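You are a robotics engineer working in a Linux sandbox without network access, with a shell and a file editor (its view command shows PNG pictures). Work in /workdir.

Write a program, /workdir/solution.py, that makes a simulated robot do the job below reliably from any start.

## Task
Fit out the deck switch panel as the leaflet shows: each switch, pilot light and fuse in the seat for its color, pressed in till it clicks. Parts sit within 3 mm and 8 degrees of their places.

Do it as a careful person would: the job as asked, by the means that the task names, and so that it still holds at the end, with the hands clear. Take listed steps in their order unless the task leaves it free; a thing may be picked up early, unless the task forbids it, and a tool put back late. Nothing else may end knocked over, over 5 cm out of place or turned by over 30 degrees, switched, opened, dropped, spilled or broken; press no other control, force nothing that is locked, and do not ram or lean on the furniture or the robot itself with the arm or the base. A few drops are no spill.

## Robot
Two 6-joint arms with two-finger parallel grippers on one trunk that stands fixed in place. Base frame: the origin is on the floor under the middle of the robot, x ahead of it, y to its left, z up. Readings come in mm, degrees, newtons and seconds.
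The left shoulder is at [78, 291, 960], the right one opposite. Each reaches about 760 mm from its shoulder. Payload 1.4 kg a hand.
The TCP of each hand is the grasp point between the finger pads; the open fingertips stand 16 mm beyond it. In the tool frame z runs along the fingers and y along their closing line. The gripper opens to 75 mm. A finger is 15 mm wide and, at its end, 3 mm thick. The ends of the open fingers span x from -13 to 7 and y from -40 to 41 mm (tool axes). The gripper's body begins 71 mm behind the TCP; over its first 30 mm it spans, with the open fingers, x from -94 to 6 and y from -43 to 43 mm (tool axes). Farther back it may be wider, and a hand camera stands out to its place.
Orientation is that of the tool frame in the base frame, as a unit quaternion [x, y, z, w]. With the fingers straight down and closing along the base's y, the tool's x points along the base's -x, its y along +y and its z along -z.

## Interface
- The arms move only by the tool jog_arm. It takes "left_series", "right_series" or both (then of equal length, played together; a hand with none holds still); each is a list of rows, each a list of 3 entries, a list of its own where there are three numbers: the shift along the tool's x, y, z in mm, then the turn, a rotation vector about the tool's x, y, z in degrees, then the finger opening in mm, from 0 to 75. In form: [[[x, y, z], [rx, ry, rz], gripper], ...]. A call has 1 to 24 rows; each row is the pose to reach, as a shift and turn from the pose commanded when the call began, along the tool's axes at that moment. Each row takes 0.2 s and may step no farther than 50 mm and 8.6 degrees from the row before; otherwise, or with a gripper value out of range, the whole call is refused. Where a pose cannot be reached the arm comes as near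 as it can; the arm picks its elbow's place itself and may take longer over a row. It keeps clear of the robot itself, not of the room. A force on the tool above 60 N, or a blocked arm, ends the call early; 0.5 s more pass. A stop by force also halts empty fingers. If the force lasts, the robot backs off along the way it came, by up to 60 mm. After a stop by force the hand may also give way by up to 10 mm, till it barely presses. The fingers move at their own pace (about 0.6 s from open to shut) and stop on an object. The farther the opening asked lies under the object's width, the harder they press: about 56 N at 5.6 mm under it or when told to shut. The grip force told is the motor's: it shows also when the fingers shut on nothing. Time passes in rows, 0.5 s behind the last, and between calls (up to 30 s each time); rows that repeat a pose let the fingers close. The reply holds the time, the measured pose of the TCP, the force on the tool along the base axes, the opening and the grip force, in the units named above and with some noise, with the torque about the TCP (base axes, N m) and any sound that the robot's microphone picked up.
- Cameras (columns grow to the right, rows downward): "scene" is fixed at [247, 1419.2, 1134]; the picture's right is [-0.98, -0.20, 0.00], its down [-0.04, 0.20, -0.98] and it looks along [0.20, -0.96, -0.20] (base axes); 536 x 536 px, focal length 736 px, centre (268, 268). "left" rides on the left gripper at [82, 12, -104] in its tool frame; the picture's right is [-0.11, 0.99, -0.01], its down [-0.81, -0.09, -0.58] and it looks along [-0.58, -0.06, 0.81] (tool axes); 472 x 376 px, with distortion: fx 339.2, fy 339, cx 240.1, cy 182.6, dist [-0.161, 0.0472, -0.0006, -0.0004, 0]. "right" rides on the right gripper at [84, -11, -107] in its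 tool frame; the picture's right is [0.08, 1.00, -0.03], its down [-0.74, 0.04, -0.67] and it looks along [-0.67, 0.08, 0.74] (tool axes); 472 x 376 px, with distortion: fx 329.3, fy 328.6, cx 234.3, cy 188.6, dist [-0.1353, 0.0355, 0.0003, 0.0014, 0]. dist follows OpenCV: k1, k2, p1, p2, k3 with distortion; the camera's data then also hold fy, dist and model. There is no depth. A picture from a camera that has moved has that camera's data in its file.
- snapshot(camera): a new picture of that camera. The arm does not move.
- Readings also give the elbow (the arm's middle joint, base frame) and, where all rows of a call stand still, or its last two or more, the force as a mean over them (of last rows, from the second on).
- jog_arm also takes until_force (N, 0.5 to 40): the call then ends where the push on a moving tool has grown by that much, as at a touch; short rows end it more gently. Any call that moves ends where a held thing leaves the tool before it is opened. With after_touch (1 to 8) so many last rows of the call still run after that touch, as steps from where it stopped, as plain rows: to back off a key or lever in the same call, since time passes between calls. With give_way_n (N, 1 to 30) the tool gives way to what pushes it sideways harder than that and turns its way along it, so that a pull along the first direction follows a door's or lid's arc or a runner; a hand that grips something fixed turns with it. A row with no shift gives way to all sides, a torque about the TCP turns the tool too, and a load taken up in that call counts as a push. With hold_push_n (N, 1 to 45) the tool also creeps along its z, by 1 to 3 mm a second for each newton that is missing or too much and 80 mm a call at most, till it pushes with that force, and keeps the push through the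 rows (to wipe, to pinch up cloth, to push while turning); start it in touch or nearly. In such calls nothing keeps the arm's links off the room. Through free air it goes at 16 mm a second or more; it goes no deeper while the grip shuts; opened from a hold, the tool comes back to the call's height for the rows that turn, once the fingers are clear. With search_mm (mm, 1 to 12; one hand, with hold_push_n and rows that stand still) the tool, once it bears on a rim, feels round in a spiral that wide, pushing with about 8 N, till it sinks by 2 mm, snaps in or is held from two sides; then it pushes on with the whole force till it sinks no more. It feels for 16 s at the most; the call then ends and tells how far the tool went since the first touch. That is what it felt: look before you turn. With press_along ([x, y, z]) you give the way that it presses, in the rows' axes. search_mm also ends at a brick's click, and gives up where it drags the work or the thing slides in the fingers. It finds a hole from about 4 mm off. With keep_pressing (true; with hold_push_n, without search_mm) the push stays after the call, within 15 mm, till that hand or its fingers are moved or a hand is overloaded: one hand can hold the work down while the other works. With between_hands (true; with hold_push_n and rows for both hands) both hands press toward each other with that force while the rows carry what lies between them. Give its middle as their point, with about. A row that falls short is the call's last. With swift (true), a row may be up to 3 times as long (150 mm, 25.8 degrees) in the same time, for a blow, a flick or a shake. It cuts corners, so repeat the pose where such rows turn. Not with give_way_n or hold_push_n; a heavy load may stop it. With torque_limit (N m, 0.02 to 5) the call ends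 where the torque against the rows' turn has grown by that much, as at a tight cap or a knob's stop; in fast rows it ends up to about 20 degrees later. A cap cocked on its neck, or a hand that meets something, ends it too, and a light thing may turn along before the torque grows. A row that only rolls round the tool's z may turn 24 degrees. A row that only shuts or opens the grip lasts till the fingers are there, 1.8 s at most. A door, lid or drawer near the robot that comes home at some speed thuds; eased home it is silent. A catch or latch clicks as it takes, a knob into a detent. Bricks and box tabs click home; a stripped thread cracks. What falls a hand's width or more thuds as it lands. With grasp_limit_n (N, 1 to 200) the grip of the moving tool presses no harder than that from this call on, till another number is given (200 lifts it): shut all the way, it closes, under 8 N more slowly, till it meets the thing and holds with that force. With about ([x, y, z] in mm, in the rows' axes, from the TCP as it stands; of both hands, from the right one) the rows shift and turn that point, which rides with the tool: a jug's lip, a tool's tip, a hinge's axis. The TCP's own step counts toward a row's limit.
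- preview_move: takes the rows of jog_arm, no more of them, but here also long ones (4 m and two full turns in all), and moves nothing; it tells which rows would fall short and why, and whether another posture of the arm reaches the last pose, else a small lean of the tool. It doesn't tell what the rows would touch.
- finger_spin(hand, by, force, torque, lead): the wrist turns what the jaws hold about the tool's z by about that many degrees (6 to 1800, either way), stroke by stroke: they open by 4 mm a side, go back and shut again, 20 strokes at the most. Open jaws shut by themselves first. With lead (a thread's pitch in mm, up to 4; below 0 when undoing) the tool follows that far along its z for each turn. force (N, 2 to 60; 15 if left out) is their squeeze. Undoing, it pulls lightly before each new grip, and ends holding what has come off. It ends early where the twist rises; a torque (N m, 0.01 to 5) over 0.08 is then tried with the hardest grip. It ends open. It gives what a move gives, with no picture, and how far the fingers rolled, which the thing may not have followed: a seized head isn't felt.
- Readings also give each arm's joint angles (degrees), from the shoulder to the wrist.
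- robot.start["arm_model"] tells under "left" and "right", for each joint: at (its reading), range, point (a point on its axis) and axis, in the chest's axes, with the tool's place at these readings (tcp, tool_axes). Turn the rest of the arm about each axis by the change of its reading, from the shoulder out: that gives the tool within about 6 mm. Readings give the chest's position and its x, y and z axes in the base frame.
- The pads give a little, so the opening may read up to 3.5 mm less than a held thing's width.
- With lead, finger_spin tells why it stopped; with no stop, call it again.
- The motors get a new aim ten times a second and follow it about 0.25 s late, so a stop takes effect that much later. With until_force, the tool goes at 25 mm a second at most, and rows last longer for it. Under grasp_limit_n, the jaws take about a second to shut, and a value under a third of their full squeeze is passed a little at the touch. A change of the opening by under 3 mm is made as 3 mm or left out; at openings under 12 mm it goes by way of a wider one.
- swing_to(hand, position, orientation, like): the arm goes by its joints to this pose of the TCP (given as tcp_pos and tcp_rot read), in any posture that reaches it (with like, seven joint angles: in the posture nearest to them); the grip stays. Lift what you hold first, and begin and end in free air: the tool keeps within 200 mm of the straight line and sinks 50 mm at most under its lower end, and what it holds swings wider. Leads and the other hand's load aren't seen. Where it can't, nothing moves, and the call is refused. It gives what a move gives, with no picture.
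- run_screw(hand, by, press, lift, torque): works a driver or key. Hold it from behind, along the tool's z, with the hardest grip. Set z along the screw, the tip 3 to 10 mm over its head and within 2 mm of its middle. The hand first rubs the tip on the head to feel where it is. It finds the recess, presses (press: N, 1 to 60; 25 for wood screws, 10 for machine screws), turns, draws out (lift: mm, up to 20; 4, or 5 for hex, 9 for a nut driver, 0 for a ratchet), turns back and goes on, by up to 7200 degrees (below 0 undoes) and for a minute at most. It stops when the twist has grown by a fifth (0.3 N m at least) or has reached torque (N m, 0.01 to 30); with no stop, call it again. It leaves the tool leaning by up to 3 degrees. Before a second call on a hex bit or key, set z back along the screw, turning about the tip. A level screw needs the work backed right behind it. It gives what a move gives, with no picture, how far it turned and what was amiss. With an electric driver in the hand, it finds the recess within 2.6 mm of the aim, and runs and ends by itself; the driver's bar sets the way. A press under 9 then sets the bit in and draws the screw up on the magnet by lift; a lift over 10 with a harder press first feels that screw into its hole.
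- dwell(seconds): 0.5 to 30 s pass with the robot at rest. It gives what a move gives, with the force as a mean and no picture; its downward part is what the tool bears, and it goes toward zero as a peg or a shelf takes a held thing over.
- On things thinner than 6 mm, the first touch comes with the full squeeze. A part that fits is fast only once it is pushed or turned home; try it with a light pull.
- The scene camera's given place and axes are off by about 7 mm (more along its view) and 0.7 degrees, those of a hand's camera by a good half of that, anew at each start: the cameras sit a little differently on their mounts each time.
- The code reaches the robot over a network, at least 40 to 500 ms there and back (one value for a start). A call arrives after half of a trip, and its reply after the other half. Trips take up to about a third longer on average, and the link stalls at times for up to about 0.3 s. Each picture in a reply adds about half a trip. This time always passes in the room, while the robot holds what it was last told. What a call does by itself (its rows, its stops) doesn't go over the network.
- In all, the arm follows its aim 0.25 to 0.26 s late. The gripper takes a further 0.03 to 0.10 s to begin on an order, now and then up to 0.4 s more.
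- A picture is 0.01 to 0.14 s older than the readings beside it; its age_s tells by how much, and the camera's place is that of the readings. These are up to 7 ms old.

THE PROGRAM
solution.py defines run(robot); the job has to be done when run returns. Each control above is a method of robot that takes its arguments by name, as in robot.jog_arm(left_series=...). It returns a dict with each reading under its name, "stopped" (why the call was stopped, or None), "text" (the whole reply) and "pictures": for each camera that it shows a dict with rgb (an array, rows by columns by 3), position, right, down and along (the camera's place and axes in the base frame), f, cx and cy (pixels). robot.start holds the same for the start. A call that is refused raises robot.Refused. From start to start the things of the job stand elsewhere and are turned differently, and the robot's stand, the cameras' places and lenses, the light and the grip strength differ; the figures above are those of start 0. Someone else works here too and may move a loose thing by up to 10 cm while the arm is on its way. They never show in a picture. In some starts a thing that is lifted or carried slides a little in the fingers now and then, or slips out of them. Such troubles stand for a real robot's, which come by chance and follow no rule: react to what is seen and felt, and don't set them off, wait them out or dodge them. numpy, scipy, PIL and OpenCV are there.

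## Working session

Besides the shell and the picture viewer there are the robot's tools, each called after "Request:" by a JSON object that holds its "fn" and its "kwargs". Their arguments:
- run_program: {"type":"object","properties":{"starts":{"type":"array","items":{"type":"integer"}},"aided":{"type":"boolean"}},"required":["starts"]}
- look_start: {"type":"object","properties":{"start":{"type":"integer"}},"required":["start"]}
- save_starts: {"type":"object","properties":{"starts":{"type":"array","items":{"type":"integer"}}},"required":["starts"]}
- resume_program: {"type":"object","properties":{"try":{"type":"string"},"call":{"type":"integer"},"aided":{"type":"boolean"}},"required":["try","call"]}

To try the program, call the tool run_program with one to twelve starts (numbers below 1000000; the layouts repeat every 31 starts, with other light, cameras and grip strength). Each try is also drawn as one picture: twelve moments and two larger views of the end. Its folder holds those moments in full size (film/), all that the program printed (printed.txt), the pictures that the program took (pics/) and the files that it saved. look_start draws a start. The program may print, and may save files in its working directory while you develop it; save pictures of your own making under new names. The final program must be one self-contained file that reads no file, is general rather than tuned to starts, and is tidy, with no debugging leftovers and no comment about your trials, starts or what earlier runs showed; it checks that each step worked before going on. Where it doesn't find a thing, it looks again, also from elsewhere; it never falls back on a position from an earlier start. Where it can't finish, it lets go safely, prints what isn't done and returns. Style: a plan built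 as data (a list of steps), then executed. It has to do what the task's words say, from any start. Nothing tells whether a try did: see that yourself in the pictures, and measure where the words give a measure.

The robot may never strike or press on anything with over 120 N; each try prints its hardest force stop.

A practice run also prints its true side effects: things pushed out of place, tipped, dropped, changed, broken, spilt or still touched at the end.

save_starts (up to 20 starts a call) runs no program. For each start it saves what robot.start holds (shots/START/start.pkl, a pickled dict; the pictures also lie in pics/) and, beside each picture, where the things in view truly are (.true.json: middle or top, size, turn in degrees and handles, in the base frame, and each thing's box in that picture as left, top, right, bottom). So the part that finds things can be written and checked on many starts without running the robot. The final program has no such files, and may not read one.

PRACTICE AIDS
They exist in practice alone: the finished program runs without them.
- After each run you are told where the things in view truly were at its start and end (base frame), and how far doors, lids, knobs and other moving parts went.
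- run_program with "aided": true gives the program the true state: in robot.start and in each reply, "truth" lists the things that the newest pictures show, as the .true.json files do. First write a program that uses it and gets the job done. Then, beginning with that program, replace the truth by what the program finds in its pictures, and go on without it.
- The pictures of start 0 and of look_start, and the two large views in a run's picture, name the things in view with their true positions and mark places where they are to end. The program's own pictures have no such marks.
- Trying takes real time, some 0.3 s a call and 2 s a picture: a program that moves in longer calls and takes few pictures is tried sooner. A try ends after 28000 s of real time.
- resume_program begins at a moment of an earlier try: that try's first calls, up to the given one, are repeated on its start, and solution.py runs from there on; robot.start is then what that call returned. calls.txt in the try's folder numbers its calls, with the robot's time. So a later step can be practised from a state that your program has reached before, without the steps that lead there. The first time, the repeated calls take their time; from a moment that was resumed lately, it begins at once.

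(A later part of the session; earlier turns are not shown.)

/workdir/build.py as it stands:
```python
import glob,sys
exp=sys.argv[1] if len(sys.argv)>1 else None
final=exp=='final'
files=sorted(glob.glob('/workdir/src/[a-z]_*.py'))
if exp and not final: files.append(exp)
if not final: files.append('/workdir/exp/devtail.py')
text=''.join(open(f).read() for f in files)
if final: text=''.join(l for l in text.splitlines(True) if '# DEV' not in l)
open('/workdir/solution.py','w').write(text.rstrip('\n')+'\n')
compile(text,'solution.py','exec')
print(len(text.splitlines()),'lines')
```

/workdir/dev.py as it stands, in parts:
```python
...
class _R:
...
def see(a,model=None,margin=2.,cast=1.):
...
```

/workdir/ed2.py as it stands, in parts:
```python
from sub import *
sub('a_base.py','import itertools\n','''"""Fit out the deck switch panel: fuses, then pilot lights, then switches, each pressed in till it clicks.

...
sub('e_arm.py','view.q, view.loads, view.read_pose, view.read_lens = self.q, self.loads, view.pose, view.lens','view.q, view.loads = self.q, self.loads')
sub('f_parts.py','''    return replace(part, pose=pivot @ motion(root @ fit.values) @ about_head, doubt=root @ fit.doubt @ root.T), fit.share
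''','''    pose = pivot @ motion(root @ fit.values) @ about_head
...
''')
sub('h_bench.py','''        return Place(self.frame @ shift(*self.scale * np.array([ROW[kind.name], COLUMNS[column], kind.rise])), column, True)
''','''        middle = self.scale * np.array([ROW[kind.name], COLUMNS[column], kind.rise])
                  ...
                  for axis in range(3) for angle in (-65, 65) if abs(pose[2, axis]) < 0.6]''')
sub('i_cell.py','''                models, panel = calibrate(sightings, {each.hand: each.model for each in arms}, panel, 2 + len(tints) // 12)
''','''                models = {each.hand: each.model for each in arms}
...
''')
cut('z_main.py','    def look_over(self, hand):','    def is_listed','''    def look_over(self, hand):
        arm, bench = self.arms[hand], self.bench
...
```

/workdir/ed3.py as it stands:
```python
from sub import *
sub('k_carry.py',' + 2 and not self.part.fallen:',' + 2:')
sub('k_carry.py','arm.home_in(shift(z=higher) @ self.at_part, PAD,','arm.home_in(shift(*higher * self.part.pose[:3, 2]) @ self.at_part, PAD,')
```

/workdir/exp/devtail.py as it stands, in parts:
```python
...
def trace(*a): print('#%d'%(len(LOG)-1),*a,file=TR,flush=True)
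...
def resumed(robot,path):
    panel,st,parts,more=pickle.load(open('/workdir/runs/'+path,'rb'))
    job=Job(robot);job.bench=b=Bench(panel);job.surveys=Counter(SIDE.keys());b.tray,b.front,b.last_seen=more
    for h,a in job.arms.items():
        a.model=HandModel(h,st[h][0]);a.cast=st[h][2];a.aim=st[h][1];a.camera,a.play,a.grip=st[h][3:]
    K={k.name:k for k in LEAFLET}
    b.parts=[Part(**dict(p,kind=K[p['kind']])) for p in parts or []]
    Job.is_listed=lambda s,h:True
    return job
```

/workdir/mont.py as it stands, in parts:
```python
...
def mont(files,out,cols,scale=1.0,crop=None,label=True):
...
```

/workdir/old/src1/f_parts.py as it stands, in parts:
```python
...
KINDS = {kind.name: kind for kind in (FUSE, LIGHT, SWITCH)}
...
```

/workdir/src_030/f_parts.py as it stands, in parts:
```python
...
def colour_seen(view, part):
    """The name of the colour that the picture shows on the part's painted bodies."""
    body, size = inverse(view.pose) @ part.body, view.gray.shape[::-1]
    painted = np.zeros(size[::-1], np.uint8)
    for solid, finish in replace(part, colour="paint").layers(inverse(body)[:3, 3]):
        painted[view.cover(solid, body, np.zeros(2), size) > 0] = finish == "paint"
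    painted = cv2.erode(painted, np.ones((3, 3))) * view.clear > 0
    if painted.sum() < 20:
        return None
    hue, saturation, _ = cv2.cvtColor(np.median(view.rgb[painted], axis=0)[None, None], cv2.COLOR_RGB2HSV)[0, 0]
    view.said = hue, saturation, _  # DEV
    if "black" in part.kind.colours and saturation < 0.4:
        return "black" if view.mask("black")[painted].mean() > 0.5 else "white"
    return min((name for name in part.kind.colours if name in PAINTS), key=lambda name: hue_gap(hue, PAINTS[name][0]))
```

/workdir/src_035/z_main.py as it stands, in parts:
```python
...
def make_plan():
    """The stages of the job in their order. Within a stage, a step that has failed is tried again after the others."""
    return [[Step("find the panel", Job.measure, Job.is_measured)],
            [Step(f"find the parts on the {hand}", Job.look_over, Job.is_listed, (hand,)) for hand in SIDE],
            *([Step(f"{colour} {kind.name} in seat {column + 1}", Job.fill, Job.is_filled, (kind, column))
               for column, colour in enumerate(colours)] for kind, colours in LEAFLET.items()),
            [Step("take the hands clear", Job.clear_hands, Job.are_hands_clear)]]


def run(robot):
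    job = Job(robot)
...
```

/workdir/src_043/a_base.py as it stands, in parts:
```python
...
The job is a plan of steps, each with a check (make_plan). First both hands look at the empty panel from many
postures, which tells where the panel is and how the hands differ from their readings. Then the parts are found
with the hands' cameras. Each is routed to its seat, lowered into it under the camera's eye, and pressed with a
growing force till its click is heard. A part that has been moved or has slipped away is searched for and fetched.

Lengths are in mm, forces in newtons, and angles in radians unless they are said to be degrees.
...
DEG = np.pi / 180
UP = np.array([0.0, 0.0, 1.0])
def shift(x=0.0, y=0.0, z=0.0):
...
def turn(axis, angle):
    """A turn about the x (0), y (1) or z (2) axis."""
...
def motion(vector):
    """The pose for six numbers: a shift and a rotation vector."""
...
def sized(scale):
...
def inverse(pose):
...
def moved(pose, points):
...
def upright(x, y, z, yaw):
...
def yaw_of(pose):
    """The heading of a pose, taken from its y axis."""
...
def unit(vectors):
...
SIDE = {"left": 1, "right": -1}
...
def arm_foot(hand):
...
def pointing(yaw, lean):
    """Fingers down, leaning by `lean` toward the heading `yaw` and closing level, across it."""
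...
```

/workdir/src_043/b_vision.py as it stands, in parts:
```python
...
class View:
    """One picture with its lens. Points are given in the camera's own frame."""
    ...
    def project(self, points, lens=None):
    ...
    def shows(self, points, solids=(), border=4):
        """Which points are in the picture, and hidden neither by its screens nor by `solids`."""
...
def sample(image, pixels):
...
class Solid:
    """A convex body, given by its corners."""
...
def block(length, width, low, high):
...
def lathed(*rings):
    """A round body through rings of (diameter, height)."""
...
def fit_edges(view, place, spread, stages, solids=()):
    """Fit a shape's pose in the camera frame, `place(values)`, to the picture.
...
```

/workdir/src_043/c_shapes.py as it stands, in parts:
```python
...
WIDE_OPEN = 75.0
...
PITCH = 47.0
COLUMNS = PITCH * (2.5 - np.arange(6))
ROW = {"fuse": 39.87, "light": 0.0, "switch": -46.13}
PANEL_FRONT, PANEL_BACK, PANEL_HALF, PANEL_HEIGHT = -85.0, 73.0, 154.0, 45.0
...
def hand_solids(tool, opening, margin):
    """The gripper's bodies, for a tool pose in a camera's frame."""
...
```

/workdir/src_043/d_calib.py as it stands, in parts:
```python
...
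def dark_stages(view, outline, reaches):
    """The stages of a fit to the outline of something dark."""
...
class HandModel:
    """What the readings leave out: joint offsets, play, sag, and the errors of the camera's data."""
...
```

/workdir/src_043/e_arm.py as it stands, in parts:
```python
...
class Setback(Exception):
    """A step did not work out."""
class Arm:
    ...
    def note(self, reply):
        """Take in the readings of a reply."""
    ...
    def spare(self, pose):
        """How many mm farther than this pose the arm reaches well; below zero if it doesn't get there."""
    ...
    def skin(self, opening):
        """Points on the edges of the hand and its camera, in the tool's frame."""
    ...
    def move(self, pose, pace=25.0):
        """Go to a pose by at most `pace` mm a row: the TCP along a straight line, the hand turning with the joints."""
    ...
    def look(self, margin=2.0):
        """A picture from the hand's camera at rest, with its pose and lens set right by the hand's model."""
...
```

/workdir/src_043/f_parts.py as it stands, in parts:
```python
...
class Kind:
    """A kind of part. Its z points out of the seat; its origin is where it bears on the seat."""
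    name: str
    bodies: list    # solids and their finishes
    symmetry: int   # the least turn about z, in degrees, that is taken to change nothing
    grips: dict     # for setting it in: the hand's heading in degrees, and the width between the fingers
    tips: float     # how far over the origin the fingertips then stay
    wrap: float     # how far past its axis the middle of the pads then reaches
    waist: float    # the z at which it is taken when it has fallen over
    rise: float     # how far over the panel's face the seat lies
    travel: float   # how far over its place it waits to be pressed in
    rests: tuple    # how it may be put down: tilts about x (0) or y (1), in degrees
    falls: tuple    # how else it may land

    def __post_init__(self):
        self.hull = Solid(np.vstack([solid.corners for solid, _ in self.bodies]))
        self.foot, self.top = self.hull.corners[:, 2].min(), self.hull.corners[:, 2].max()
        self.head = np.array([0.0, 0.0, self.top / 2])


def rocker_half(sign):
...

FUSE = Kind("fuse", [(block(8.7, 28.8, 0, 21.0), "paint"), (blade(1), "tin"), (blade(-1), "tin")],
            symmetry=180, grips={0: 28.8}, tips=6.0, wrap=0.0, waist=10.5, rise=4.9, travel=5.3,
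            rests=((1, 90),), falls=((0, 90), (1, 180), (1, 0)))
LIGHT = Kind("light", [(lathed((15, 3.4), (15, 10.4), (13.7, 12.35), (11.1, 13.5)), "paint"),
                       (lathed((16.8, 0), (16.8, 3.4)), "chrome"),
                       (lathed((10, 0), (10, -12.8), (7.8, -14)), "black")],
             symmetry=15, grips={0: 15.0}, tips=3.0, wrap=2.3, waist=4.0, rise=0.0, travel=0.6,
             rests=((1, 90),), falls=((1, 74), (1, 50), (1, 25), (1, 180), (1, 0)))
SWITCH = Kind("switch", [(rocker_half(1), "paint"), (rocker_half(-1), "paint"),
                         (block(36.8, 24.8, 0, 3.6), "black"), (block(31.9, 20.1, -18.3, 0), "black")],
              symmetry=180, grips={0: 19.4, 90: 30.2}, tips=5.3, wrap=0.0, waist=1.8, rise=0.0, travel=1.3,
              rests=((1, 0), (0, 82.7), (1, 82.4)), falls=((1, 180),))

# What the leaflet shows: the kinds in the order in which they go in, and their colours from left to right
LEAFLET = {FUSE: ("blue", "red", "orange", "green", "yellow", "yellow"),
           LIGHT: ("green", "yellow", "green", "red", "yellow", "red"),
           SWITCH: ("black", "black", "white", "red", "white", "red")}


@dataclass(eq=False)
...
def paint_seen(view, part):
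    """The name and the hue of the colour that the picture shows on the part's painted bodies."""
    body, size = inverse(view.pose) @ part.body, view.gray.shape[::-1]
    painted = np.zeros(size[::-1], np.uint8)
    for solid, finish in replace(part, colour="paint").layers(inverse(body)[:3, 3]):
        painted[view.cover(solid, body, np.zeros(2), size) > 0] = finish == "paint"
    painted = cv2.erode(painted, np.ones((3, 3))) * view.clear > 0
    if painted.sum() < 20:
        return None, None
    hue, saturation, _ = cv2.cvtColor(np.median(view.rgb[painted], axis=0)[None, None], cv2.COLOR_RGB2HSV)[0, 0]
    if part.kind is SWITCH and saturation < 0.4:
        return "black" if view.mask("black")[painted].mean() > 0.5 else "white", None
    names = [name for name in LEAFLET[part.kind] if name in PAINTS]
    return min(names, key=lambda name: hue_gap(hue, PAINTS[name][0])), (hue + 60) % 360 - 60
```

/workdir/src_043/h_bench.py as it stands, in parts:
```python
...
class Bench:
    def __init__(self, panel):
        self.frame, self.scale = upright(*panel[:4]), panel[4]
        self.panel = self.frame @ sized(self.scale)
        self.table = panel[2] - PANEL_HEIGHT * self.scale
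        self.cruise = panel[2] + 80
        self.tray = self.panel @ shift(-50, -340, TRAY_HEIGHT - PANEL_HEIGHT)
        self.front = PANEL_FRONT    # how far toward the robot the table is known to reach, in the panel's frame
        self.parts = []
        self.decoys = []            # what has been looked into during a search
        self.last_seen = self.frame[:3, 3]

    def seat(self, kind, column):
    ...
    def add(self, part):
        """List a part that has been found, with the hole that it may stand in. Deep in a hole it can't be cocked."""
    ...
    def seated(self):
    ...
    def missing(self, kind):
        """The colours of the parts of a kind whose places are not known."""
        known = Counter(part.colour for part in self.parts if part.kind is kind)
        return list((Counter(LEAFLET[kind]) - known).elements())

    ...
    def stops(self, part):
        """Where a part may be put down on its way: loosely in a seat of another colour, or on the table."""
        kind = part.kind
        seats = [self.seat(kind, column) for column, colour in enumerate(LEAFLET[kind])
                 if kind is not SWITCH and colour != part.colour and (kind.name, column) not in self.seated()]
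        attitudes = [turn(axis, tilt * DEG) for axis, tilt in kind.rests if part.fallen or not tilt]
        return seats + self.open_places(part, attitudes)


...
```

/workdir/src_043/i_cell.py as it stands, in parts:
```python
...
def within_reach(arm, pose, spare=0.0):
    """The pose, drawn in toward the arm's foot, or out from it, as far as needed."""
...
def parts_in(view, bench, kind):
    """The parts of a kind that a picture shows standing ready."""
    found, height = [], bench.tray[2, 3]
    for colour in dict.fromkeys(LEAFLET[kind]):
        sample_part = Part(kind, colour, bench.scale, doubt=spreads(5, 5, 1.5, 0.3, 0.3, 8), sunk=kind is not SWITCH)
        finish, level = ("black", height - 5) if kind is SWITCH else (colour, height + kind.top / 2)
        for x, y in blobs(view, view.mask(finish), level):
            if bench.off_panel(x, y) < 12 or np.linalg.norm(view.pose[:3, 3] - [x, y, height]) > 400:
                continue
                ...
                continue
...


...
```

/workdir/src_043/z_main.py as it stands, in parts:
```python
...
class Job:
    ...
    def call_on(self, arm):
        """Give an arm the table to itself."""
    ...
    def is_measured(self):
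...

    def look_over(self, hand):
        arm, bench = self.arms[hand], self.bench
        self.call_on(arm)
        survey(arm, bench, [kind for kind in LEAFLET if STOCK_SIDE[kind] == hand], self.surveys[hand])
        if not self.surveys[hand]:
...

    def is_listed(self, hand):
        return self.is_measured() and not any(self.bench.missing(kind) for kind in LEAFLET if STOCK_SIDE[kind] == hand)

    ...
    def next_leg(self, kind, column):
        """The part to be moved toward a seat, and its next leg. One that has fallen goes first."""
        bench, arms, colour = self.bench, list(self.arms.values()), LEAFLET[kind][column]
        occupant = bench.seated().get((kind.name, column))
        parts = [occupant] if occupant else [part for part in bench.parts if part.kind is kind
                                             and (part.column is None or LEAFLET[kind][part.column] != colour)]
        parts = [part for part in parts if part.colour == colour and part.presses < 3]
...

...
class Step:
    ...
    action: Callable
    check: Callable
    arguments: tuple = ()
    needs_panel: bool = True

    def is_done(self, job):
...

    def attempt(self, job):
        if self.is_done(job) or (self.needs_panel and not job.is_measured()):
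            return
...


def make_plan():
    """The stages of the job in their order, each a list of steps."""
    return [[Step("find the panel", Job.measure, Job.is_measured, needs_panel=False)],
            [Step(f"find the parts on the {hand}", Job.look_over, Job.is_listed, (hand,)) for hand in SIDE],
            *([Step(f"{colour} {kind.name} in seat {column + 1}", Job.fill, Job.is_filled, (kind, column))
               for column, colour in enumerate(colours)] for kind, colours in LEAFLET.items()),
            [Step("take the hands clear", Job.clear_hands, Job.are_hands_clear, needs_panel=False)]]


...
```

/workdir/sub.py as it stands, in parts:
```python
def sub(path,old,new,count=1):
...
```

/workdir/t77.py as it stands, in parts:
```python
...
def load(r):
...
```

View /workdir/v/a.png

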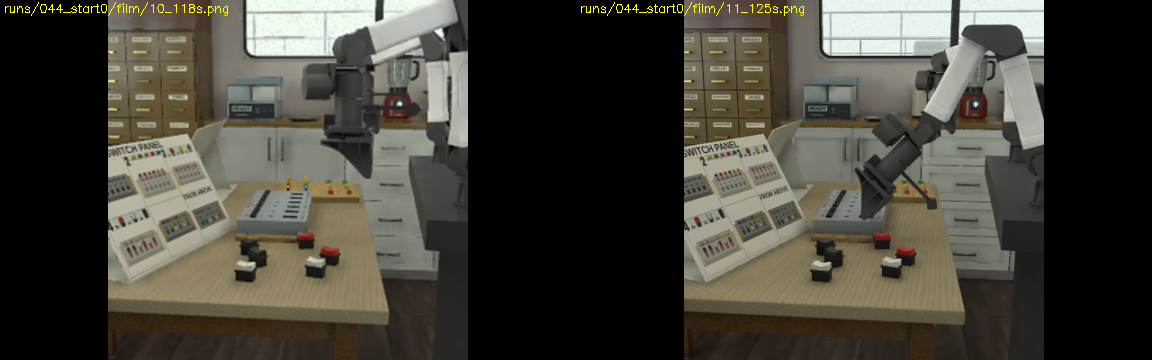

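```bash
cd /workdir && python build.py && ls runs | grep -E '^03[5-9]|^04[01]' | tr '\n' ' '; cat > u4.py <<'E'
exec(open('dev.py').read())
out={}
for d in sorted(glob.glob('runs/03[6-9]*')+glob.glob('runs/04[01]*')):
    run=d[5:]
    try: panel,st,_=pickle.load(open(d+'/state.pkl','rb'))
    except Exception: continue
    if len(st['left'][0])!=len(HandModel.USUAL): continue
    L=pickle.load(open(d+'/log.pkl','rb'))[:130]
    pickle.dump(L,open('/tmp/l.pkl','wb'))
    A={h:Arm(_R(L[0][2]),h) for h in SIDE};S=[]
    b=Bench(panel)
    for i,(n,k,r) in enumerate(L):
        for h in SIDE:
            if h+'_series' in k or k.get('hand')==h: A[h].note(r)
        if n=='snapshot' and k['camera']!='scene':
            h=k['camera'];a=copy.copy(A[h]);a.robot=_R(r)
            v=see(a,st[h][0],3,st[h][2])
            g=moved(b.frame,[(x,y,17) for x in (150,200,250) for y in (20,70,120)])
            if v.shows(moved(inverse(v.pose),g)).mean()>.3:
                S.append((i,h,dict(v.picture,rgb=r['pictures'][h]['rgb']),st[h][2],v.pose,v.lens,v.tool,a.opening))
    out[run]=(panel,S)
pickle.dump(out,open('leaf.pkl','wb'))
print({k[-3:]:len(v[1]) for k,v in out.items()})
E
python u4.py
```

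```text
2209 lines
035_start125 035_start126 035_start127 035_start128 035_start129 035_start130 035_start132 035_start136 035_start144 035_start145 035_start146 035_start147 036_start140 036_start142 036_start145 036_start146 037_start1001 037_start145 037_start148 037_start149 037_start150 037_start151 037_start152 037_start153 037_start154 037_start54321 037_start777777 037_start999999 038_start150 039_start150 039_start181 040_start155 040_start156 040_start157 040_start158 040_start159 040_start160 040_start161 040_start162 040_start163 040_start164 040_start54321 040_start777777 041_start165 041_start166 041_start167 041_start168 041_start169 041_start170 041_start171 041_start172 041_start173 041_start174 041_start175 041_start176    unsettledTraceback (most recent call last):
  File "/workdir/u4.py", line 17, in <module>
    v=see(a,st[h][0],3,st[h][2])
  File "<string>", line 24, in see
  File "/workdir/src/e_arm.py", line 201, in look
    self.note(self.robot.dwell(seconds=0.6))
    ~~~~~~~~~^^^^^^^^^^^^^^^^^^^^^^^^^^^^^^^
  File "/workdir/src/e_arm.py", line 32, in note
    told = shift(*reply[self.hand + "_tcp_pos"])
                  ~~~~~^^^^^^^^^^^^^^^^^^^^^^^^
KeyError: 'right_tcp_pos'
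```

```bash
cd /workdir && sed -i 's/^            v=see(a,st\[h\]\[0\],3,st\[h\]\[2\])/            try: v=see(a,st[h][0],3,st[h][2])\n            except KeyError: continue/' u4.py && sed -i "s/runs\/03\[6-9\]/runs\/03[4-9]/" u4.py && python u4.py | tail -1
```

```text
{'125': 33, '126': 34, '127': 31, '128': 31, '129': 33, '130': 34, '132': 31, '136': 31, '144': 34, '145': 31, '146': 27, '147': 35, '140': 30, '142': 28, '001': 32, '148': 30, '149': 31, '150': 33, '151': 33, '152': 34, '153': 35, '154': 33, '321': 36, '777': 35, '999': 38, '181': 32, '155': 30, '156': 31, '157': 34, '158': 31, '159': 36, '160': 32, '161': 35, '162': 29, '163': 27, '164': 35, '165': 32, '166': 34, '167': 30, '168': 33, '169': 28, '170': 30, '171': 29, '172': 28, '173': 30, '174': 30, '175': 35, '176': 32}
```

```bash
cd /workdir && cat > u5.py <<'E'
exec(open('dev.py').read())
D=pickle.load(open('leaf.pkl','rb'))
def mk(s):
    i,h,p,cast,pose,lens,tool,op=s
    v=View(dict(p,rgb=cv2.imdecode(np.frombuffer(p['rgb'],np.uint8),1)),cast);v.pose,v.lens,v.tool=pose,lens,tool
    v.screens=hand_solids(inverse(pose)@tool,op,3);return v
DRAWING = Solid(list(itertools.product((PANEL_FRONT, PANEL_BACK), (-176, 176), (-0.1, 0))))
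STANCE = turn(1, -60 * DEG) @ sized(0.31)
def outline(eye): return DRAWING.outline(eye,16)
def drawings(view,bench,H=62):
    rows=outline(1000*UP)
    probes=np.array([rows[:,:3]*[1.15,1.04,1],rows[:,:3]*[.85,.96,1]])
    poses=np.array([upright(x,y,bench.table+H-bench.frame[2,3],yaw*DEG) for x,y,yaw in itertools.product(range(120,310,6),range(-60,200,4),range(-24,25,8))])
    poses=inverse(view.pose)@bench.frame@poses@STANCE
    out,inn=(sample(view.soft,view.project(p@poses[:,:3,:3].transpose(0,2,1)+poses[:,None,:3,3])) for p in probes)
    score=np.clip(out-inn,-.4,.4).mean(1)
    res=[]
    for k in range(3):
        b=poses[score.argmax()];sc=score.max();score[np.linalg.norm(poses[:,:3,3]-b[:3,3],axis=1)<40]=-1
        res.append((sc,fit_edges(view,lambda v:b@motion(v),(20,20,40,.1,.05,.03),dark_stages(view,outline,(8,4,2,2)))))
    return res
if __name__=='__main__':
  ims=[];seen=set();R={}
  for run,(panel,S) in D.items():
    lay=int(run.split('start')[1])%31
    if lay in seen: continue
    seen.add(lay);b=Bench(panel);F=[]
    for s in S:
        v=mk(s)
        for sc,f in drawings(v,b):
            if f.matched>=58 and sc>.25: F.append((v,f,sc,moved(inverse(b.frame)@v.pose,f.pose[:3,3])))
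    if not F: print(lay,'none');continue
    y0=min(x[3][1] for x in F);F=[x for x in F if x[3][1]<y0+50]
    A=np.vstack([np.c_[np.eye(3),-(v.pose[:3,:3]@f.pose[:3,3])] for v,f,_,_ in F]);B=np.concatenate([v.pose[:3,3] for v,f,_,_ in F])
    sol=np.linalg.lstsq(A,B,rcond=None)[0]
    P=[inverse(b.frame)@v.pose@f.pose for v,f,_,_ in F]
    print(lay,len(F),moved(inverse(b.frame),sol[:3])[:2].round(),'h %.1f sc %.3f panel %.3f'%(sol[2]-b.table,.31*sol[3],b.scale),'yaw %.0f tilt %.0f'%(np.median([yaw_of(p) for p in P])/DEG,np.median([np.arcsin(p[2,2]/.31) for p in P])/DEG),'score %.2f'%np.median([x[2] for x in F]),flush=True)
    v,f,_,_=min(F,key=lambda x:x[1].pose[2,3])
    g=np.stack(np.broadcast_arrays(np.arange(100,-111,-2.)[:,None],np.arange(200,-201,-2.)[None],0),-1)
    ims.append(np.uint8(sample(v.rgb,v.project(moved(f.pose,g))).clip(0,255))[...,::-1].copy())
  mont(ims,'v/a.png',6,1)
E
time python u5.py
```

```text
1 6 [141.  76.] h 59.4 sc 0.328 panel 0.937 yaw -16 tilt 29 score 0.39
2 2 [137.  71.] h 64.2 sc 0.347 panel 0.969 yaw 7 tilt 29 score 0.30
3 7 [248. 141.] h 61.3 sc 0.322 panel 1.068 yaw 8 tilt 28 score 0.38
4 5 [241.  66.] h 60.6 sc 0.345 panel 1.061 yaw 17 tilt 28 score 0.26
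5 none
6 5 [146. 151.] h 59.9 sc 0.326 panel 0.957 yaw 12 tilt 28 score 0.38
8 2 [165.  85.] h 65.2 sc 0.306 panel 0.975 yaw -0 tilt 29 score 0.26
12 none
20 2 [277. 108.] h 51.8 sc 0.353 panel 0.975 yaw 17 tilt 29 score 0.25
21 1 [-332. -259.] h 130.1 sc -0.056 panel 1.032 yaw 15 tilt 27 score 0.26
22 1 [-329. -148.] h 164.5 sc -0.214 panel 1.007 yaw -8 tilt 31 score 0.28
23 11 [221. 120.] h 61.0 sc 0.317 panel 0.990 yaw -8 tilt 29 score 0.39
16 8 [163. 120.] h 67.7 sc 0.287 panel 1.049 yaw 10 tilt 28 score 0.37
18 6 [145.  77.] h 59.1 sc 0.329 panel 1.002 yaw -16 tilt 29 score 0.38
9 9 [258.  65.] h 57.5 sc 0.328 panel 1.004 yaw 2 tilt 29 score 0.39
24 none
25 11 [208.  81.] h 59.9 sc 0.329 panel 1.032 yaw 10 tilt 28 score 0.38
26 9 [144.  62.] h 58.9 sc 0.327 panel 1.014 yaw -7 tilt 29 score 0.38
27 1 [-358. -173.] h 159.8 sc -0.195 panel 0.970 yaw -7 tilt 25 score 0.30
28 8 [285.  65.] h 56.8 sc 0.331 panel 1.072 yaw 7 tilt 29 score 0.39
29 1 [ -93. -221.] h 171.4 sc 0.020 panel 1.067 yaw 14 tilt 30 score 0.26
30 8 [163.  79.] h 60.5 sc 0.322 panel 1.000 yaw -18 tilt 29 score 0.37
0 7 [151. 155.] h 57.0 sc 0.328 panel 1.073 yaw -20 tilt 30 score 0.32
7 5 [135. 154.] h 64.9 sc 0.316 panel 0.974 yaw -2 tilt 28 score 0.37
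10 5 [164. 123.] h 59.1 sc 0.335 panel 0.952 yaw -1 tilt 29 score 0.38
11 1 [-343. -173.] h 152.6 sc -0.218 panel 0.968 yaw -9 tilt 26 score 0.29
13 3 [215. 143.] h 62.0 sc 0.329 panel 1.021 yaw -3 tilt 27 score 0.37
14 5 [165. 141.] h 62.7 sc 0.321 panel 1.060 yaw -3 tilt 28 score 0.39
15 1 [-360. -176.] h 164.7 sc -0.065 panel 0.977 yaw 16 tilt 30 score 0.27
17 7 [252. 108.] h 55.5 sc 0.332 panel 0.935 yaw -5 tilt 30 score 0.39
19 1 [-413.   85.] h 184.3 sc -0.076 panel 0.991 yaw 7 tilt 30 score 0.26
real	3m38.650s
user	3m23.820s
sys	0m22.517s
```

View /workdir/v/a.png

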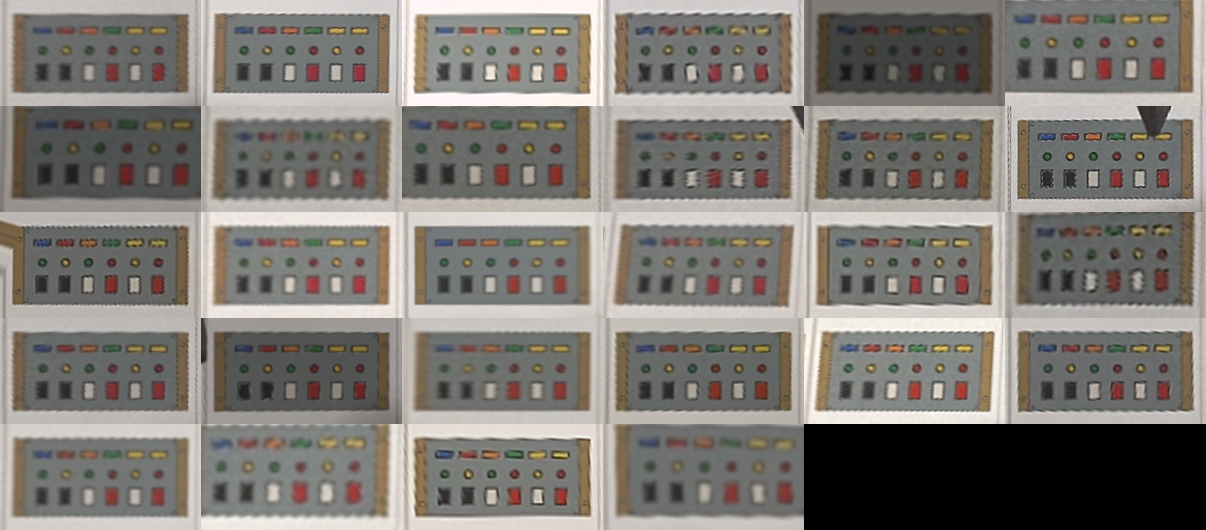

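```bash
cd /workdir && sed -i 's/sized(0.31)/sized(0.328)/; s/H=62/H=59.5/; s/range(120,310,6),range(-60,200,4)/range(110,320,6),range(0,220,4)/; s/(20,20,40,.1,.05,.03)/(20,20,25,.08,.02,.01)/' u5.py && cat > u6.py <<'E'
__name__='x';exec(open('u5.py').read())
R=[]
part=int(sys.argv[1])
for run,(panel,S) in list(D.items())[part::2]:
    b=Bench(panel)
    for n,s in enumerate(S):
        v=mk(s)
        for sc,f in drawings(v,b):
            if f.matched>=30:
                pts=moved(f.pose,[[(ROW[k],y+d,0) for k in ROW for y in COLUMNS] for d in (0,PITCH/2)]+[[(PANEL_BACK+20,y,0) for k in ROW for y in COLUMNS]])
                c=sample(v.rgb,v.project(pts))
                R.append((run,n,s[1],sc,f.matched,f.share,inverse(b.frame)@v.pose@f.pose,np.linalg.norm(f.pose[:3,3]),v.shows(pts[:2]).all(),c,unit(inverse(f.pose)[:3,3])[2]))
pickle.dump(R,open(f'leafR{part}.pkl','wb'))
E
(python u6.py 0 & python u6.py 1; wait); cat > u7.py <<'E'
exec(open('dev.py').read())
R=pickle.load(open('leafR0.pkl','rb'))+pickle.load(open('leafR1.pkl','rb'))
runs=sorted({r[0] for r in R});G=[];B=[]
for run in runs:
    F=[r for r in R if r[0]==run and r[8] and r[5]>.85]
    good=[r for r in F if r[3]>.33 and r[5]>.95]
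    if not good: print(run,'none');continue
    p0=min(good,key=lambda r:r[6][1,3])[6][:3,3]
    g=[r for r in F if np.linalg.norm(r[6][:3,3]-p0)<30];G+=g;B+=[r for r in F if np.linalg.norm(r[6][:3,3]-p0)>=30]
print(len(G),len(B))
names=[c for k in LEAFLET for c in LEAFLET[k]]
def feats(r):
    c=r[9].clip(1);paper=np.median(c[2],0)
    hsv=cv2.cvtColor(np.float32(c[:1]/paper),cv2.COLOR_RGB2HSV)[0];hsv[:,0]=(hsv[:,0]+60)%360-60
    face=np.median(c[1],0)
    return np.c_[hsv[:,:2],c[0].mean(1)/face.mean(),np.linalg.norm(c[0]/face-1,axis=1),np.linalg.norm(c[1]/face-1,axis=1)]
near=[r for r in G if r[7]<340 and r[10]>.75];print(len(near))
X=np.array([feats(r) for r in near])
for i,n in enumerate(names): print(i,n,*[np.percentile(X[:,i,k],[0,2,50,98,100]).round(0 if k==0 else 2) for k in range(4)])
print('good',np.percentile(X[:,:,3].min(1),[0,2,10,50]),np.percentile(X[:,:,4].max(1),[50,90,98,100]))
Y=np.array([feats(r) for r in B]);print('bad',np.percentile(Y[:,:,3].min(1),[50,90,98,100]),np.percentile([r[5] for r in B],[10,50,90,100]),np.percentile([r[5] for r in G],[2,10,50]))
E
python u7.py
```

```text
035_start126 none
035_start129 none
035_start132 none
035_start136 none
035_start144 none
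035_start145 none
035_start146 none
036_start145 none
036_start146 none
037_start145 none
037_start148 none
037_start151 none
037_start153 none
040_start157 none
040_start160 none
040_start163 none
041_start166 none
041_start167 none
041_start170 none
041_start174 none
041_start175 none
041_start176 none
261 164
12
0 blue [218. 218. 222. 225. 225.] [0.39 0.41 0.51 0.63 0.64] [0.73 0.74 0.78 0.89 0.91] [0.35 0.38 0.54 0.66 0.68]
1 red [-8. -7. -0.  5.  5.] [0.5  0.5  0.55 0.64 0.64] [0.68 0.69 0.75 0.81 0.81] [0.64 0.65 0.69 0.81 0.82]
2 orange [17. 18. 21. 24. 24.] [0.53 0.53 0.56 0.63 0.64] [0.95 0.95 1.04 1.1  1.1 ] [0.56 0.57 0.65 0.8  0.8 ]
3 green [127. 127. 133. 141. 141.] [0.37 0.37 0.41 0.49 0.5 ] [0.68 0.68 0.72 0.76 0.76] [0.48 0.48 0.56 0.65 0.66]
4 yellow [43. 44. 47. 49. 49.] [0.49 0.49 0.55 0.61 0.61] [1.15 1.15 1.22 1.27 1.28] [0.69 0.69 0.77 0.91 0.91]
5 yellow [45. 45. 47. 50. 51.] [0.48 0.49 0.54 0.61 0.61] [1.12 1.13 1.22 1.26 1.26] [0.65 0.65 0.76 0.9  0.91]
6 green [128. 128. 134. 145. 145.] [0.26 0.27 0.36 0.54 0.54] [0.58 0.59 0.67 0.7  0.7 ] [0.56 0.56 0.63 0.74 0.75]
7 yellow [42. 43. 47. 49. 49.] [0.36 0.37 0.45 0.69 0.69] [0.94 0.96 1.18 1.32 1.32] [0.35 0.37 0.66 0.93 0.94]
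8 green [127. 127. 136. 145. 146.] [0.27 0.28 0.37 0.49 0.49] [0.63 0.63 0.68 0.74 0.74] [0.51 0.51 0.61 0.66 0.66]
9 red [-5. -5. -2.  4.  4.] [0.38 0.39 0.51 0.59 0.59] [0.64 0.64 0.72 0.74 0.74] [0.66 0.66 0.68 0.75 0.76]
10 yellow [42. 42. 46. 50. 50.] [0.42 0.43 0.49 0.56 0.57] [0.97 1.   1.18 1.31 1.32] [0.42 0.45 0.69 0.79 0.79]
11 red [-10.  -9.  -3.   3.   3.] [0.46 0.47 0.52 0.56 0.56] [0.64 0.64 0.73 0.75 0.75] [0.64 0.64 0.69 0.75 0.75]
12 black [177. 182. 220. 275. 281.] [0.02 0.03 0.05 0.07 0.07] [0.41 0.41 0.44 0.46 0.46] [0.93 0.93 0.97 1.02 1.03]
13 black [-56. -38. 233. 255. 255.] [0.03 0.03 0.06 0.08 0.08] [0.38 0.39 0.43 0.46 0.47] [0.93 0.93 0.98 1.06 1.08]
14 white [38. 39. 44. 55. 56.] [0.04 0.04 0.05 0.09 0.09] [1.48 1.48 1.52 1.56 1.57] [0.85 0.85 0.9  0.99 1.  ]
15 red [-9. -8. -1.  7.  7.] [0.67 0.67 0.71 0.73 0.73] [0.68 0.68 0.71 0.75 0.76] [0.84 0.85 0.91 0.94 0.94]
16 white [43. 44. 49. 58. 59.] [0.03 0.03 0.05 0.08 0.08] [1.46 1.47 1.51 1.58 1.59] [0.81 0.82 0.9  1.01 1.03]
17 red [-8. -7. -1.  6.  6.] [0.67 0.67 0.7  0.74 0.75] [0.69 0.69 0.71 0.75 0.75] [0.88 0.88 0.9  0.96 0.97]
good [0.35 0.35 0.36 0.5 ] [0.1  0.17 0.2  0.21]
bad [0.01 0.03 0.1  0.18] [0.91 0.95 0.98 1.  ] [0.88 0.95 1.  ]
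```

```bash
cd /workdir && cat > u8.py <<'E'
exec(open('u7.py').read().split("runs=sorted")[0])
names=[c for k in LEAFLET for c in LEAFLET[k]]
def feats(r):
    c=r[9].clip(1);paper=np.median(c[2],0)
    hsv=cv2.cvtColor(np.float32(c[:1]/paper),cv2.COLOR_RGB2HSV)[0];hsv[:,0]=(hsv[:,0]+60)%360-60
    face=np.median(c[1],0)
    h2=cv2.cvtColor(np.float32(c[:1]/face),cv2.COLOR_RGB2HSV)[0];h2[:,0]=(h2[:,0]+60)%360-60
    return np.c_[hsv[:,:2],c[0].mean(1)/face.mean(),np.linalg.norm(c[0]/face-1,axis=1),h2[:,:2]]
V=[r for r in R if r[8] and r[5]>.8]
X=np.array([feats(r) for r in V]);m=X[:,:,3].min(1)
print(np.histogram(m,np.arange(0,.8,.05))[0])
ok=m>.22;X=X[ok];print(len(X),len({(r[0],r[2]) for r,o in zip(V,ok) if o}))
for i,n in enumerate(names): print(i,n,*[np.percentile(X[:,i,k],[0,2,50,98,100]).round(0 if k in(0,4) else 2) for k in ((0,4) if i<12 else (0,4,5,2))])
E
python u8.py
```

```text
[281  15  16  23  56  53  34  27  30  34  22   3   1   0   0]
240 73
0 blue [215. 217. 222. 226. 227.] [218. 220. 224. 229. 232.]
1 red [-9. -7.  1.  8. 10.] [-8. -7.  1.  8.  9.]
2 orange [15. 16. 21. 26. 27.] [13. 14. 19. 25. 26.]
3 green [123. 127. 135. 144. 146.] [115. 121. 130. 139. 143.]
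4 yellow [40. 44. 48. 52. 55.] [37. 39. 43. 47. 49.]
5 yellow [38. 43. 48. 52. 56.] [37. 39. 43. 47. 50.]
6 green [113. 122. 137. 151. 152.] [101. 110. 130. 143. 147.]
7 yellow [37. 42. 48. 56. 62.] [36. 37. 41. 48. 53.]
8 green [118. 123. 137. 149. 152.] [111. 113. 130. 142. 148.]
9 red [-11.  -8.  -0.  11.  18.] [-10.  -7.   0.  10.  17.]
10 yellow [37. 42. 47. 54. 59.] [35. 37. 42. 47. 50.]
11 red [-11.  -7.  -0.   9.  12.] [-11.  -7.   1.   8.  11.]
12 black [-59. -52. 216. 290. 299.] [-60. -54. -11. 293. 298.] [0.01 0.01 0.05 0.1  0.13] [0.33 0.37 0.42 0.5  0.66]
13 black [-58. -51. 212. 294. 298.] [-60. -52.  -7. 296. 300.] [0.   0.01 0.05 0.1  0.12] [0.35 0.36 0.42 0.49 0.66]
14 white [ 19.  28.  46.  82. 132.] [ 1. 14. 25. 43. 54.] [0.04 0.04 0.09 0.13 0.14] [1.22 1.39 1.56 1.66 1.73]
15 red [-9. -8.  1.  9.  9.] [-8. -7.  1.  8.  9.] [0.4  0.54 0.66 0.75 0.78] [0.65 0.67 0.72 0.77 0.87]
16 white [ 17.  28.  47.  79. 102.] [-5. 14. 25. 42. 52.] [0.04 0.05 0.1  0.13 0.14] [1.18 1.41 1.55 1.65 1.72]
17 red [-9. -8.  1.  8.  9.] [-8. -7.  1.  8.  9.] [0.4  0.57 0.67 0.76 0.79] [0.65 0.67 0.71 0.76 0.86]
```

```bash
cd /workdir && cat > src/g_leaflet.py <<'E'
# ---------------------------------------------------------------------------
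# Reading from the leaflet's view of the finished panel which colour goes in which seat
# ---------------------------------------------------------------------------

DRAWING = Solid(list(itertools.product((PANEL_FRONT, PANEL_BACK), (-176, 176), (-0.1, 0))))
DRAWING_STANCE = shift(z=59.5) @ turn(1, -60 * DEG) @ sized(0.328)      # over the table, leaning back
# red, green and blue in print, against the grey of the panel's face
INKS = {"red": (1.3, 0.5, 0.5), "orange": (1.55, 0.93, 0.63), "yellow": (1.6, 1.35, 0.72), "green": (0.56, 0.92, 0.62),
        "blue": (0.55, 0.72, 1.12), "black": (0.42, 0.42, 0.42), "white": (1.6, 1.55, 1.5)}
# where to look for the drawing, in the panel's frame, and from how many degrees aside
LEAFLET_LOOKS = ((150, 105, 0), (170, 70, 8), (170, 140, -8), (150, 45, 16), (150, 165, -16), (195, 105, 0))


def drawing_outline(eye):
    return DRAWING.outline(eye, 16)


def fit_drawings(view, ground):
    """Fits to the likeliest dark drawings on white paper behind the panel, whose frame on the table is `ground`."""
    places = itertools.product(range(110, 320, 6), range(0, 220, 4), [0], DEG * np.arange(-24, 25, 8))
    poses = inverse(view.pose) @ ground @ np.array([upright(*place) for place in places]) @ DRAWING_STANCE
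    edge = drawing_outline(UP)[:, :3]
    outside, inside = (sample(view.soft, view.project(np.inner(poses[:, :3, :3], edge * stretch).swapaxes(1, 2)
                                                      + poses[:, None, :3, 3]))
                       for stretch in ((1.15, 1.04, 1), (0.85, 0.96, 1)))
    contrasts = np.clip(outside - inside, -0.4, 0.4).mean(axis=1)
    for _ in range(8):
        start = poses[contrasts.argmax()]
        contrasts[np.linalg.norm(poses[:, :3, 3] - start[:3, 3], axis=1) < 20] = -1
        yield fit_edges(view, lambda values: start @ motion(values), (20, 20, 25, 0.08, 0.02, 0.01),
                        dark_stages(view, drawing_outline, (8, 4, 2, 2)))


def colours_drawn(view, fit):
    """The colours of each kind from left to right; or None, unless the drawing clearly shows a part in every seat."""
    points = moved(fit.pose, [[(ROW[kind.name], y + aside, 0) for kind in KINDS for y in COLUMNS]
                              for aside in (0, PITCH / 2)])
    seats, face = sample(view.rgb, view.project(points))
    tints = seats / np.median(face, axis=0).clip(1)
    if fit.share < 0.8 or not view.shows(points).all() or np.linalg.norm(tints - 1, axis=1).min() < 0.22:
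        return None
    reading = {}
    for kind, row in zip(KINDS, np.split(tints, len(KINDS))):
        misfits = ((row[:, None] - [INKS[colour] for colour in kind.colours]) ** 2).sum(axis=2)
        reading[kind] = [kind.colours[number] for number in linear_sum_assignment(misfits)[1]]
    return reading


def read_leaflet(arm, bench):
    """Look at the leaflet from one place after another, till it has been read alike twice."""
    ground = shift(z=bench.table - bench.frame[2, 3]) @ bench.frame
    arm.grip, readings, found_at = WIDE_OPEN, [], None
    for x, y, aside in LEAFLET_LOOKS:
        spot = (ground @ shift(x, y) @ DRAWING_STANCE if found_at is None else found_at)[:3, 3]
        toward = spot - arm_foot(arm.hand)
        facing = pointing(np.arctan2(toward[1], toward[0]) + aside * DEG, 34 * DEG)
        arm.move(within_reach(arm, shift(*spot) @ facing @ shift(20, 0, -124), 8), 30)
        view = arm.look(3)
        for fit in fit_drawings(view, ground):
            if reading := colours_drawn(view, fit):
                trace("leaflet", (inverse(ground) @ view.pose @ fit.pose)[:3, 3], "%.2f" % fit.share, "".join(c[:3] for r in reading.values() for c in r))  # DEV
                if reading in readings:
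                    return reading
                readings.append(reading)
                found_at = view.pose @ fit.pose
                break
    raise Setback("the leaflet could not be read")


E
cat > ed4.py <<'E'
from sub import sub,cut
sub('f_parts.py','''    name: str
    bodies: list''','''    name: str
    colours: tuple  # of the six parts in the kit
    bodies: list''')
sub('f_parts.py','''FUSE = Kind("fuse", [(block''','''FUSE = Kind("fuse", ("yellow", "yellow", "green", "orange", "red", "blue"),
            [(block''')
sub('f_parts.py','''LIGHT = Kind("light", [(lathed((15, 3.4), (15, 10.4), (13.7, 12.35), (11.1, 13.5)), "paint"),
                       (lathed((16.8, 0), (16.8, 3.4)), "chrome"),
                       (lathed((10, 0), (10, -12.8), (7.8, -14)), "black")],''','''LIGHT = Kind("light", 2 * ("red", "yellow", "green"),
             [(lathed((15, 3.4), (15, 10.4), (13.7, 12.35), (11.1, 13.5)), "paint"),
              (lathed((16.8, 0), (16.8, 3.4)), "chrome"), (lathed((10, 0), (10, -12.8), (7.8, -14)), "black")],''')
sub('f_parts.py','''SWITCH = Kind("switch", [(rocker_half(1), "paint"), (rocker_half(-1), "paint"),
                         (block(36.8''','''SWITCH = Kind("switch", 2 * ("black", "white", "red"),
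              [(rocker_half(1), "paint"), (rocker_half(-1), "paint"),
               (block(36.8''')
sub('f_parts.py','''
# What the leaflet shows: the kinds in the order in which they go in, and their colours from left to right
LEAFLET = {FUSE: ("blue", "red", "orange", "green", "yellow", "yellow"),
           LIGHT: ("green", "yellow", "green", "red", "yellow", "red"),
           SWITCH: ("black", "black", "white", "red", "white", "red")}
''','''KINDS = (FUSE, LIGHT, SWITCH)   # in the order of the leaflet's steps
''')
sub('f_parts.py','for name in LEAFLET[part.kind] if','for name in part.kind.colours if')
sub('h_bench.py','Counter(LEAFLET[kind])','Counter(kind.colours)')
sub('h_bench.py','enumerate(LEAFLET[kind])','enumerate(self.leaflet[kind])')
sub('h_bench.py','''        self.parts = []
''','''        self.leaflet = None         # for each kind of part, the colours of its seats from left to right
        self.parts = []
''')
sub('i_cell.py','dict.fromkeys(LEAFLET[kind])','dict.fromkeys(kind.colours)')
sub('k_carry.py','LEAFLET[part.kind]','self.bench.leaflet[part.kind]')
sub('z_main.py','''    def look_over(self, hand):''','''    def read(self):
        self.call_on(self.arms["left"])
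        self.bench.leaflet = read_leaflet(self.arms["left"], self.bench)

    def is_read(self):
        return self.is_measured() and self.bench.leaflet is not None

    def look_over(self, hand):''')
sub('z_main.py','[kind for kind in LEAFLET if','[kind for kind in KINDS if')
sub('z_main.py','return self.is_measured() and not any(self.bench.missing(kind) for kind in LEAFLET','return self.is_measured() and not any(self.bench.missing(kind) for kind in KINDS')
sub('z_main.py','''        bench, arms, colour = self.bench, list(self.arms.values()), LEAFLET[kind][column]
        occupant = bench.seated().get((kind.name, column))
''','''        bench, arms, colours = self.bench, list(self.arms.values()), self.bench.leaflet[kind]
        colour, occupant = colours[column], bench.seated().get((kind.name, column))
''')
sub('z_main.py','LEAFLET[kind][part.column] != colour','colours[part.column] != colour')
sub('z_main.py','''    check: Callable
    arguments: tuple = ()
    needs_panel: bool = True
''','''    check: Callable
    needs: Callable = None      # what must hold before it can be tried
    arguments: tuple = ()
''')
sub('z_main.py','(self.needs_panel and not job.is_measured())','(self.needs and not self.needs(job))')
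sub('z_main.py','''    return [[Step("find the panel", Job.measure, Job.is_measured, needs_panel=False)],
            [Step(f"find the parts on the {hand}", Job.look_over, Job.is_listed, (hand,)) for hand in SIDE],
            *([Step(f"{colour} {kind.name} in seat {column + 1}", Job.fill, Job.is_filled, (kind, column))
               for column, colour in enumerate(colours)] for kind, colours in LEAFLET.items()),
            [Step("take the hands clear", Job.clear_hands, Job.are_hands_clear, needs_panel=False)]]
''','''    return [[Step("find the panel", Job.measure, Job.is_measured)],
            [Step("read the leaflet", Job.read, Job.is_read, Job.is_measured)],
            [Step(f"find the parts on the {hand}", Job.look_over, Job.is_listed, Job.is_read, (hand,))
             for hand in SIDE],
            *([Step(f"fit the {kind.name} of seat {column + 1}", Job.fill, Job.is_filled, Job.is_read, (kind, column))
               for column in range(len(COLUMNS))] for kind in KINDS),
            [Step("take the hands clear", Job.clear_hands, Job.are_hands_clear)]]
''')
sub('a_base.py','''postures, which tells where the panel is and how the hands differ from their readings. Then the parts are found
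with the hands' cameras. Each is routed to its seat, lowered into it under the camera's eye, and pressed with a
growing force till its click is heard. A part that has been moved or has slipped away is searched for and fetched.
''','''postures, which tells where the panel is and how the hands differ from their readings. Then the hands' cameras read
the seats' colours from the leaflet and find the parts. Each part is routed to its seat, lowered into it under the
camera's eye, and pressed with a growing force till its click is heard. A part that has been moved or has slipped
away is searched for and fetched.
''')
E
python ed4.py; grep -n LEAFLET src/* | cut -c1-100
sed -i "s/K={k.name:k for k in LEAFLET}/K={k.name:k for k in KINDS};b.leaflet=dict(zip(KINDS,[x.split() for x in ('blue red orange green yellow yellow','green yellow green red yellow red','black black white red white red')]))/" exp/devtail.py
cat > u9.py <<'E'
exec(open('dev.py').read())
D=pickle.load(open('leaf.pkl','rb'))
def mk(s):
    i,h,p,cast,pose,lens,tool,op=s
    v=View(dict(p,rgb=cv2.imdecode(np.frombuffer(p['rgb'],np.uint8),1)),cast);v.pose,v.lens,v.tool=pose,lens,tool
    v.screens=hand_solids(inverse(pose)@tool,op,3);return v
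TRUE=dict(zip(KINDS,[x.split() for x in ('blue red orange green yellow yellow','green yellow green red yellow red','black black white red white red')]))
seen=set();out=[]
for run,(panel,S) in list(D.items()):
    lay=int(run.split('start')[1])%31
    if lay%2!=int(sys.argv[1]) or lay in seen: continue
    seen.add(lay)
    b=Bench(panel);g=shift(z=b.table-b.frame[2,3])@b.frame;P=[];bad=0
    for s in S:
        v=mk(s)
        for f in fit_drawings(v,g):
            if r:=colours_drawn(v,f): P.append(v.pose@f.pose);bad+=r!=TRUE;break
    if not P: print(lay,'none');continue
    pos=np.array([moved(inverse(g),p[:3,3]) for p in P]);med=np.median(pos,0);T=P[np.linalg.norm(pos-med,axis=1).argmin()]
    arm=Arm(_R(pickle.load(open(f'shots/{lay}/start.pkl','rb'))),'left');info=[]
    for fa in (None,T):
      cl=[];sp=[];low=[];vis=''
      for x,y,aside in LEAFLET_LOOKS:
        spot = (g @ shift(x, y) @ DRAWING_STANCE if fa is None else fa)[:3, 3];toward = spot - arm_foot('left')
        pose=within_reach(arm, shift(*spot) @ pointing(np.arctan2(toward[1], toward[0]) + aside * DEG, 34 * DEG) @ shift(20, 0, -124), 8)
        sk=moved(pose,arm.skin(75));cl.append(.328*moved(inverse(T),sk)[:,2].min());low.append(sk[:,2].min()-b.frame[2,3]);sp.append(arm.spare(pose))
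        v=View(arm.robot.start['pictures']['left']);v.screens=hand_solids(inverse(arm.camera),75,3)
        vis+='.v'[int(v.shows(moved(inverse(pose@arm.camera)@T,[(ROW[k],y+a,0) for k in ROW for y in COLUMNS for a in (0,23.5)])).all())]
      info+=['clear %.0f low %.0f spare %.0f %s'%(min(cl),min(low),min(sp),vis)]
    print(lay,len(P),'bad',bad,med.round(),'dev %.0f'%np.linalg.norm(pos-med,axis=1).max(),*info,flush=True)
E
(python u9.py 0 & python u9.py 1; wait) | sort -n
```

```text
src/g_leaflet.py:11:LEAFLET_LOOKS = ((150, 105, 0), (170, 70, 8), (170, 140, -8), (150, 45, 16), (15
src/g_leaflet.py:53:    for x, y, aside in LEAFLET_LOOKS:
0 2 bad 0 [148. 152.  57.] dev 5 clear 40 low 87 spare 19 vvvvvv clear 77 low 85 spare 65 vvvvvv
1 4 bad 0 [140.  76.  60.] dev 2 clear 78 low 93 spare 10 vvvvvv clear 90 low 93 spare 23 vvvvvv
2 none
3 7 bad 0 [254. 145.  60.] dev 6 clear 168 low 87 spare 8 ....v. clear 171 low 88 spare 9 vvvv.v
4 9 bad 0 [220.  57.  65.] dev 13 clear 89 low 87 spare 8 vvvvvv clear 129 low 93 spare 8 vvvv.v
5 none
6 5 bad 0 [142. 149.  61.] dev 17 clear 53 low 92 spare 8 vvvvvv clear 79 low 94 spare 49 vvvvvv
7 5 bad 0 [142. 162.  62.] dev 9 clear 83 low 91 spare 8 vvvvvv clear 90 low 96 spare 12 vvvvvv
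8 none
9 8 bad 1 [254.  65.  58.] dev 15 clear 165 low 90 spare 9 vvv.vv clear 159 low 89 spare 8 vvvv.v
10 7 bad 0 [157. 119.  61.] dev 6 clear 125 low 92 spare 8 v.v.vv clear 126 low 94 spare 8 vvvvvv
11 none
12 1 bad 0 [251. 116.  73.] dev 0 clear 138 low 87 spare 9 ..v.v. clear 141 low 100 spare 8 vvvvvv
13 2 bad 0 [202. 139.  64.] dev 9 clear 117 low 89 spare 9 vvv.vv clear 114 low 93 spare 8 vvvvvv
14 6 bad 0 [172. 148.  61.] dev 6 clear 82 low 87 spare 11 vvvvvv clear 88 low 89 spare 22 vvvvvv
15 none
16 8 bad 0 [228. 143.  62.] dev 15 clear 163 low 88 spare 8 ...... clear 168 low 91 spare 8 vv.v.v
17 6 bad 0 [238. 103.  58.] dev 7 clear 157 low 93 spare 8 v.v.vv clear 152 low 91 spare 9 vvvv.v
18 5 bad 0 [141.  75.  60.] dev 3 clear 113 low 90 spare 9 vv.v.v clear 113 low 90 spare 9 vvvvvv
19 none
20 none
21 6 bad 0 [227. 115.  67.] dev 15 clear 126 low 89 spare 9 ..v.vv clear 144 low 97 spare 8 vvvv.v
22 none
23 8 bad 0 [233. 125.  59.] dev 5 clear 175 low 91 spare 9 ..v.v. clear 171 low 89 spare 9 vvvv.v
24 1 bad 0 [198. 113.  71.] dev 0 clear 98 low 88 spare 18 ..v.vv clear 97 low 100 spare 10 vvvvvv
25 12 bad 1 [201.  80.  61.] dev 18 clear 141 low 89 spare 9 vvvvvv clear 152 low 90 spare 10 vvvv.v
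26 10 bad 0 [141.  61.  59.] dev 9 clear 103 low 89 spare 8 vvvvvv clear 99 low 89 spare 8 vvvvvv
27 1 bad 0 [186. 124.  67.] dev 0 clear 119 low 91 spare 8 ..v.v. clear 120 low 99 spare 8 vvvvvv
28 7 bad 0 [277.  64.  59.] dev 8 clear 166 low 87 spare 8 vvvvvv clear 183 low 86 spare 9 vvvv.v
29 none
30 6 bad 1 [167.  82.  60.] dev 16 clear 85 low 90 spare 8 vvvv.v clear 85 low 91 spare 15 vvvvvv
```

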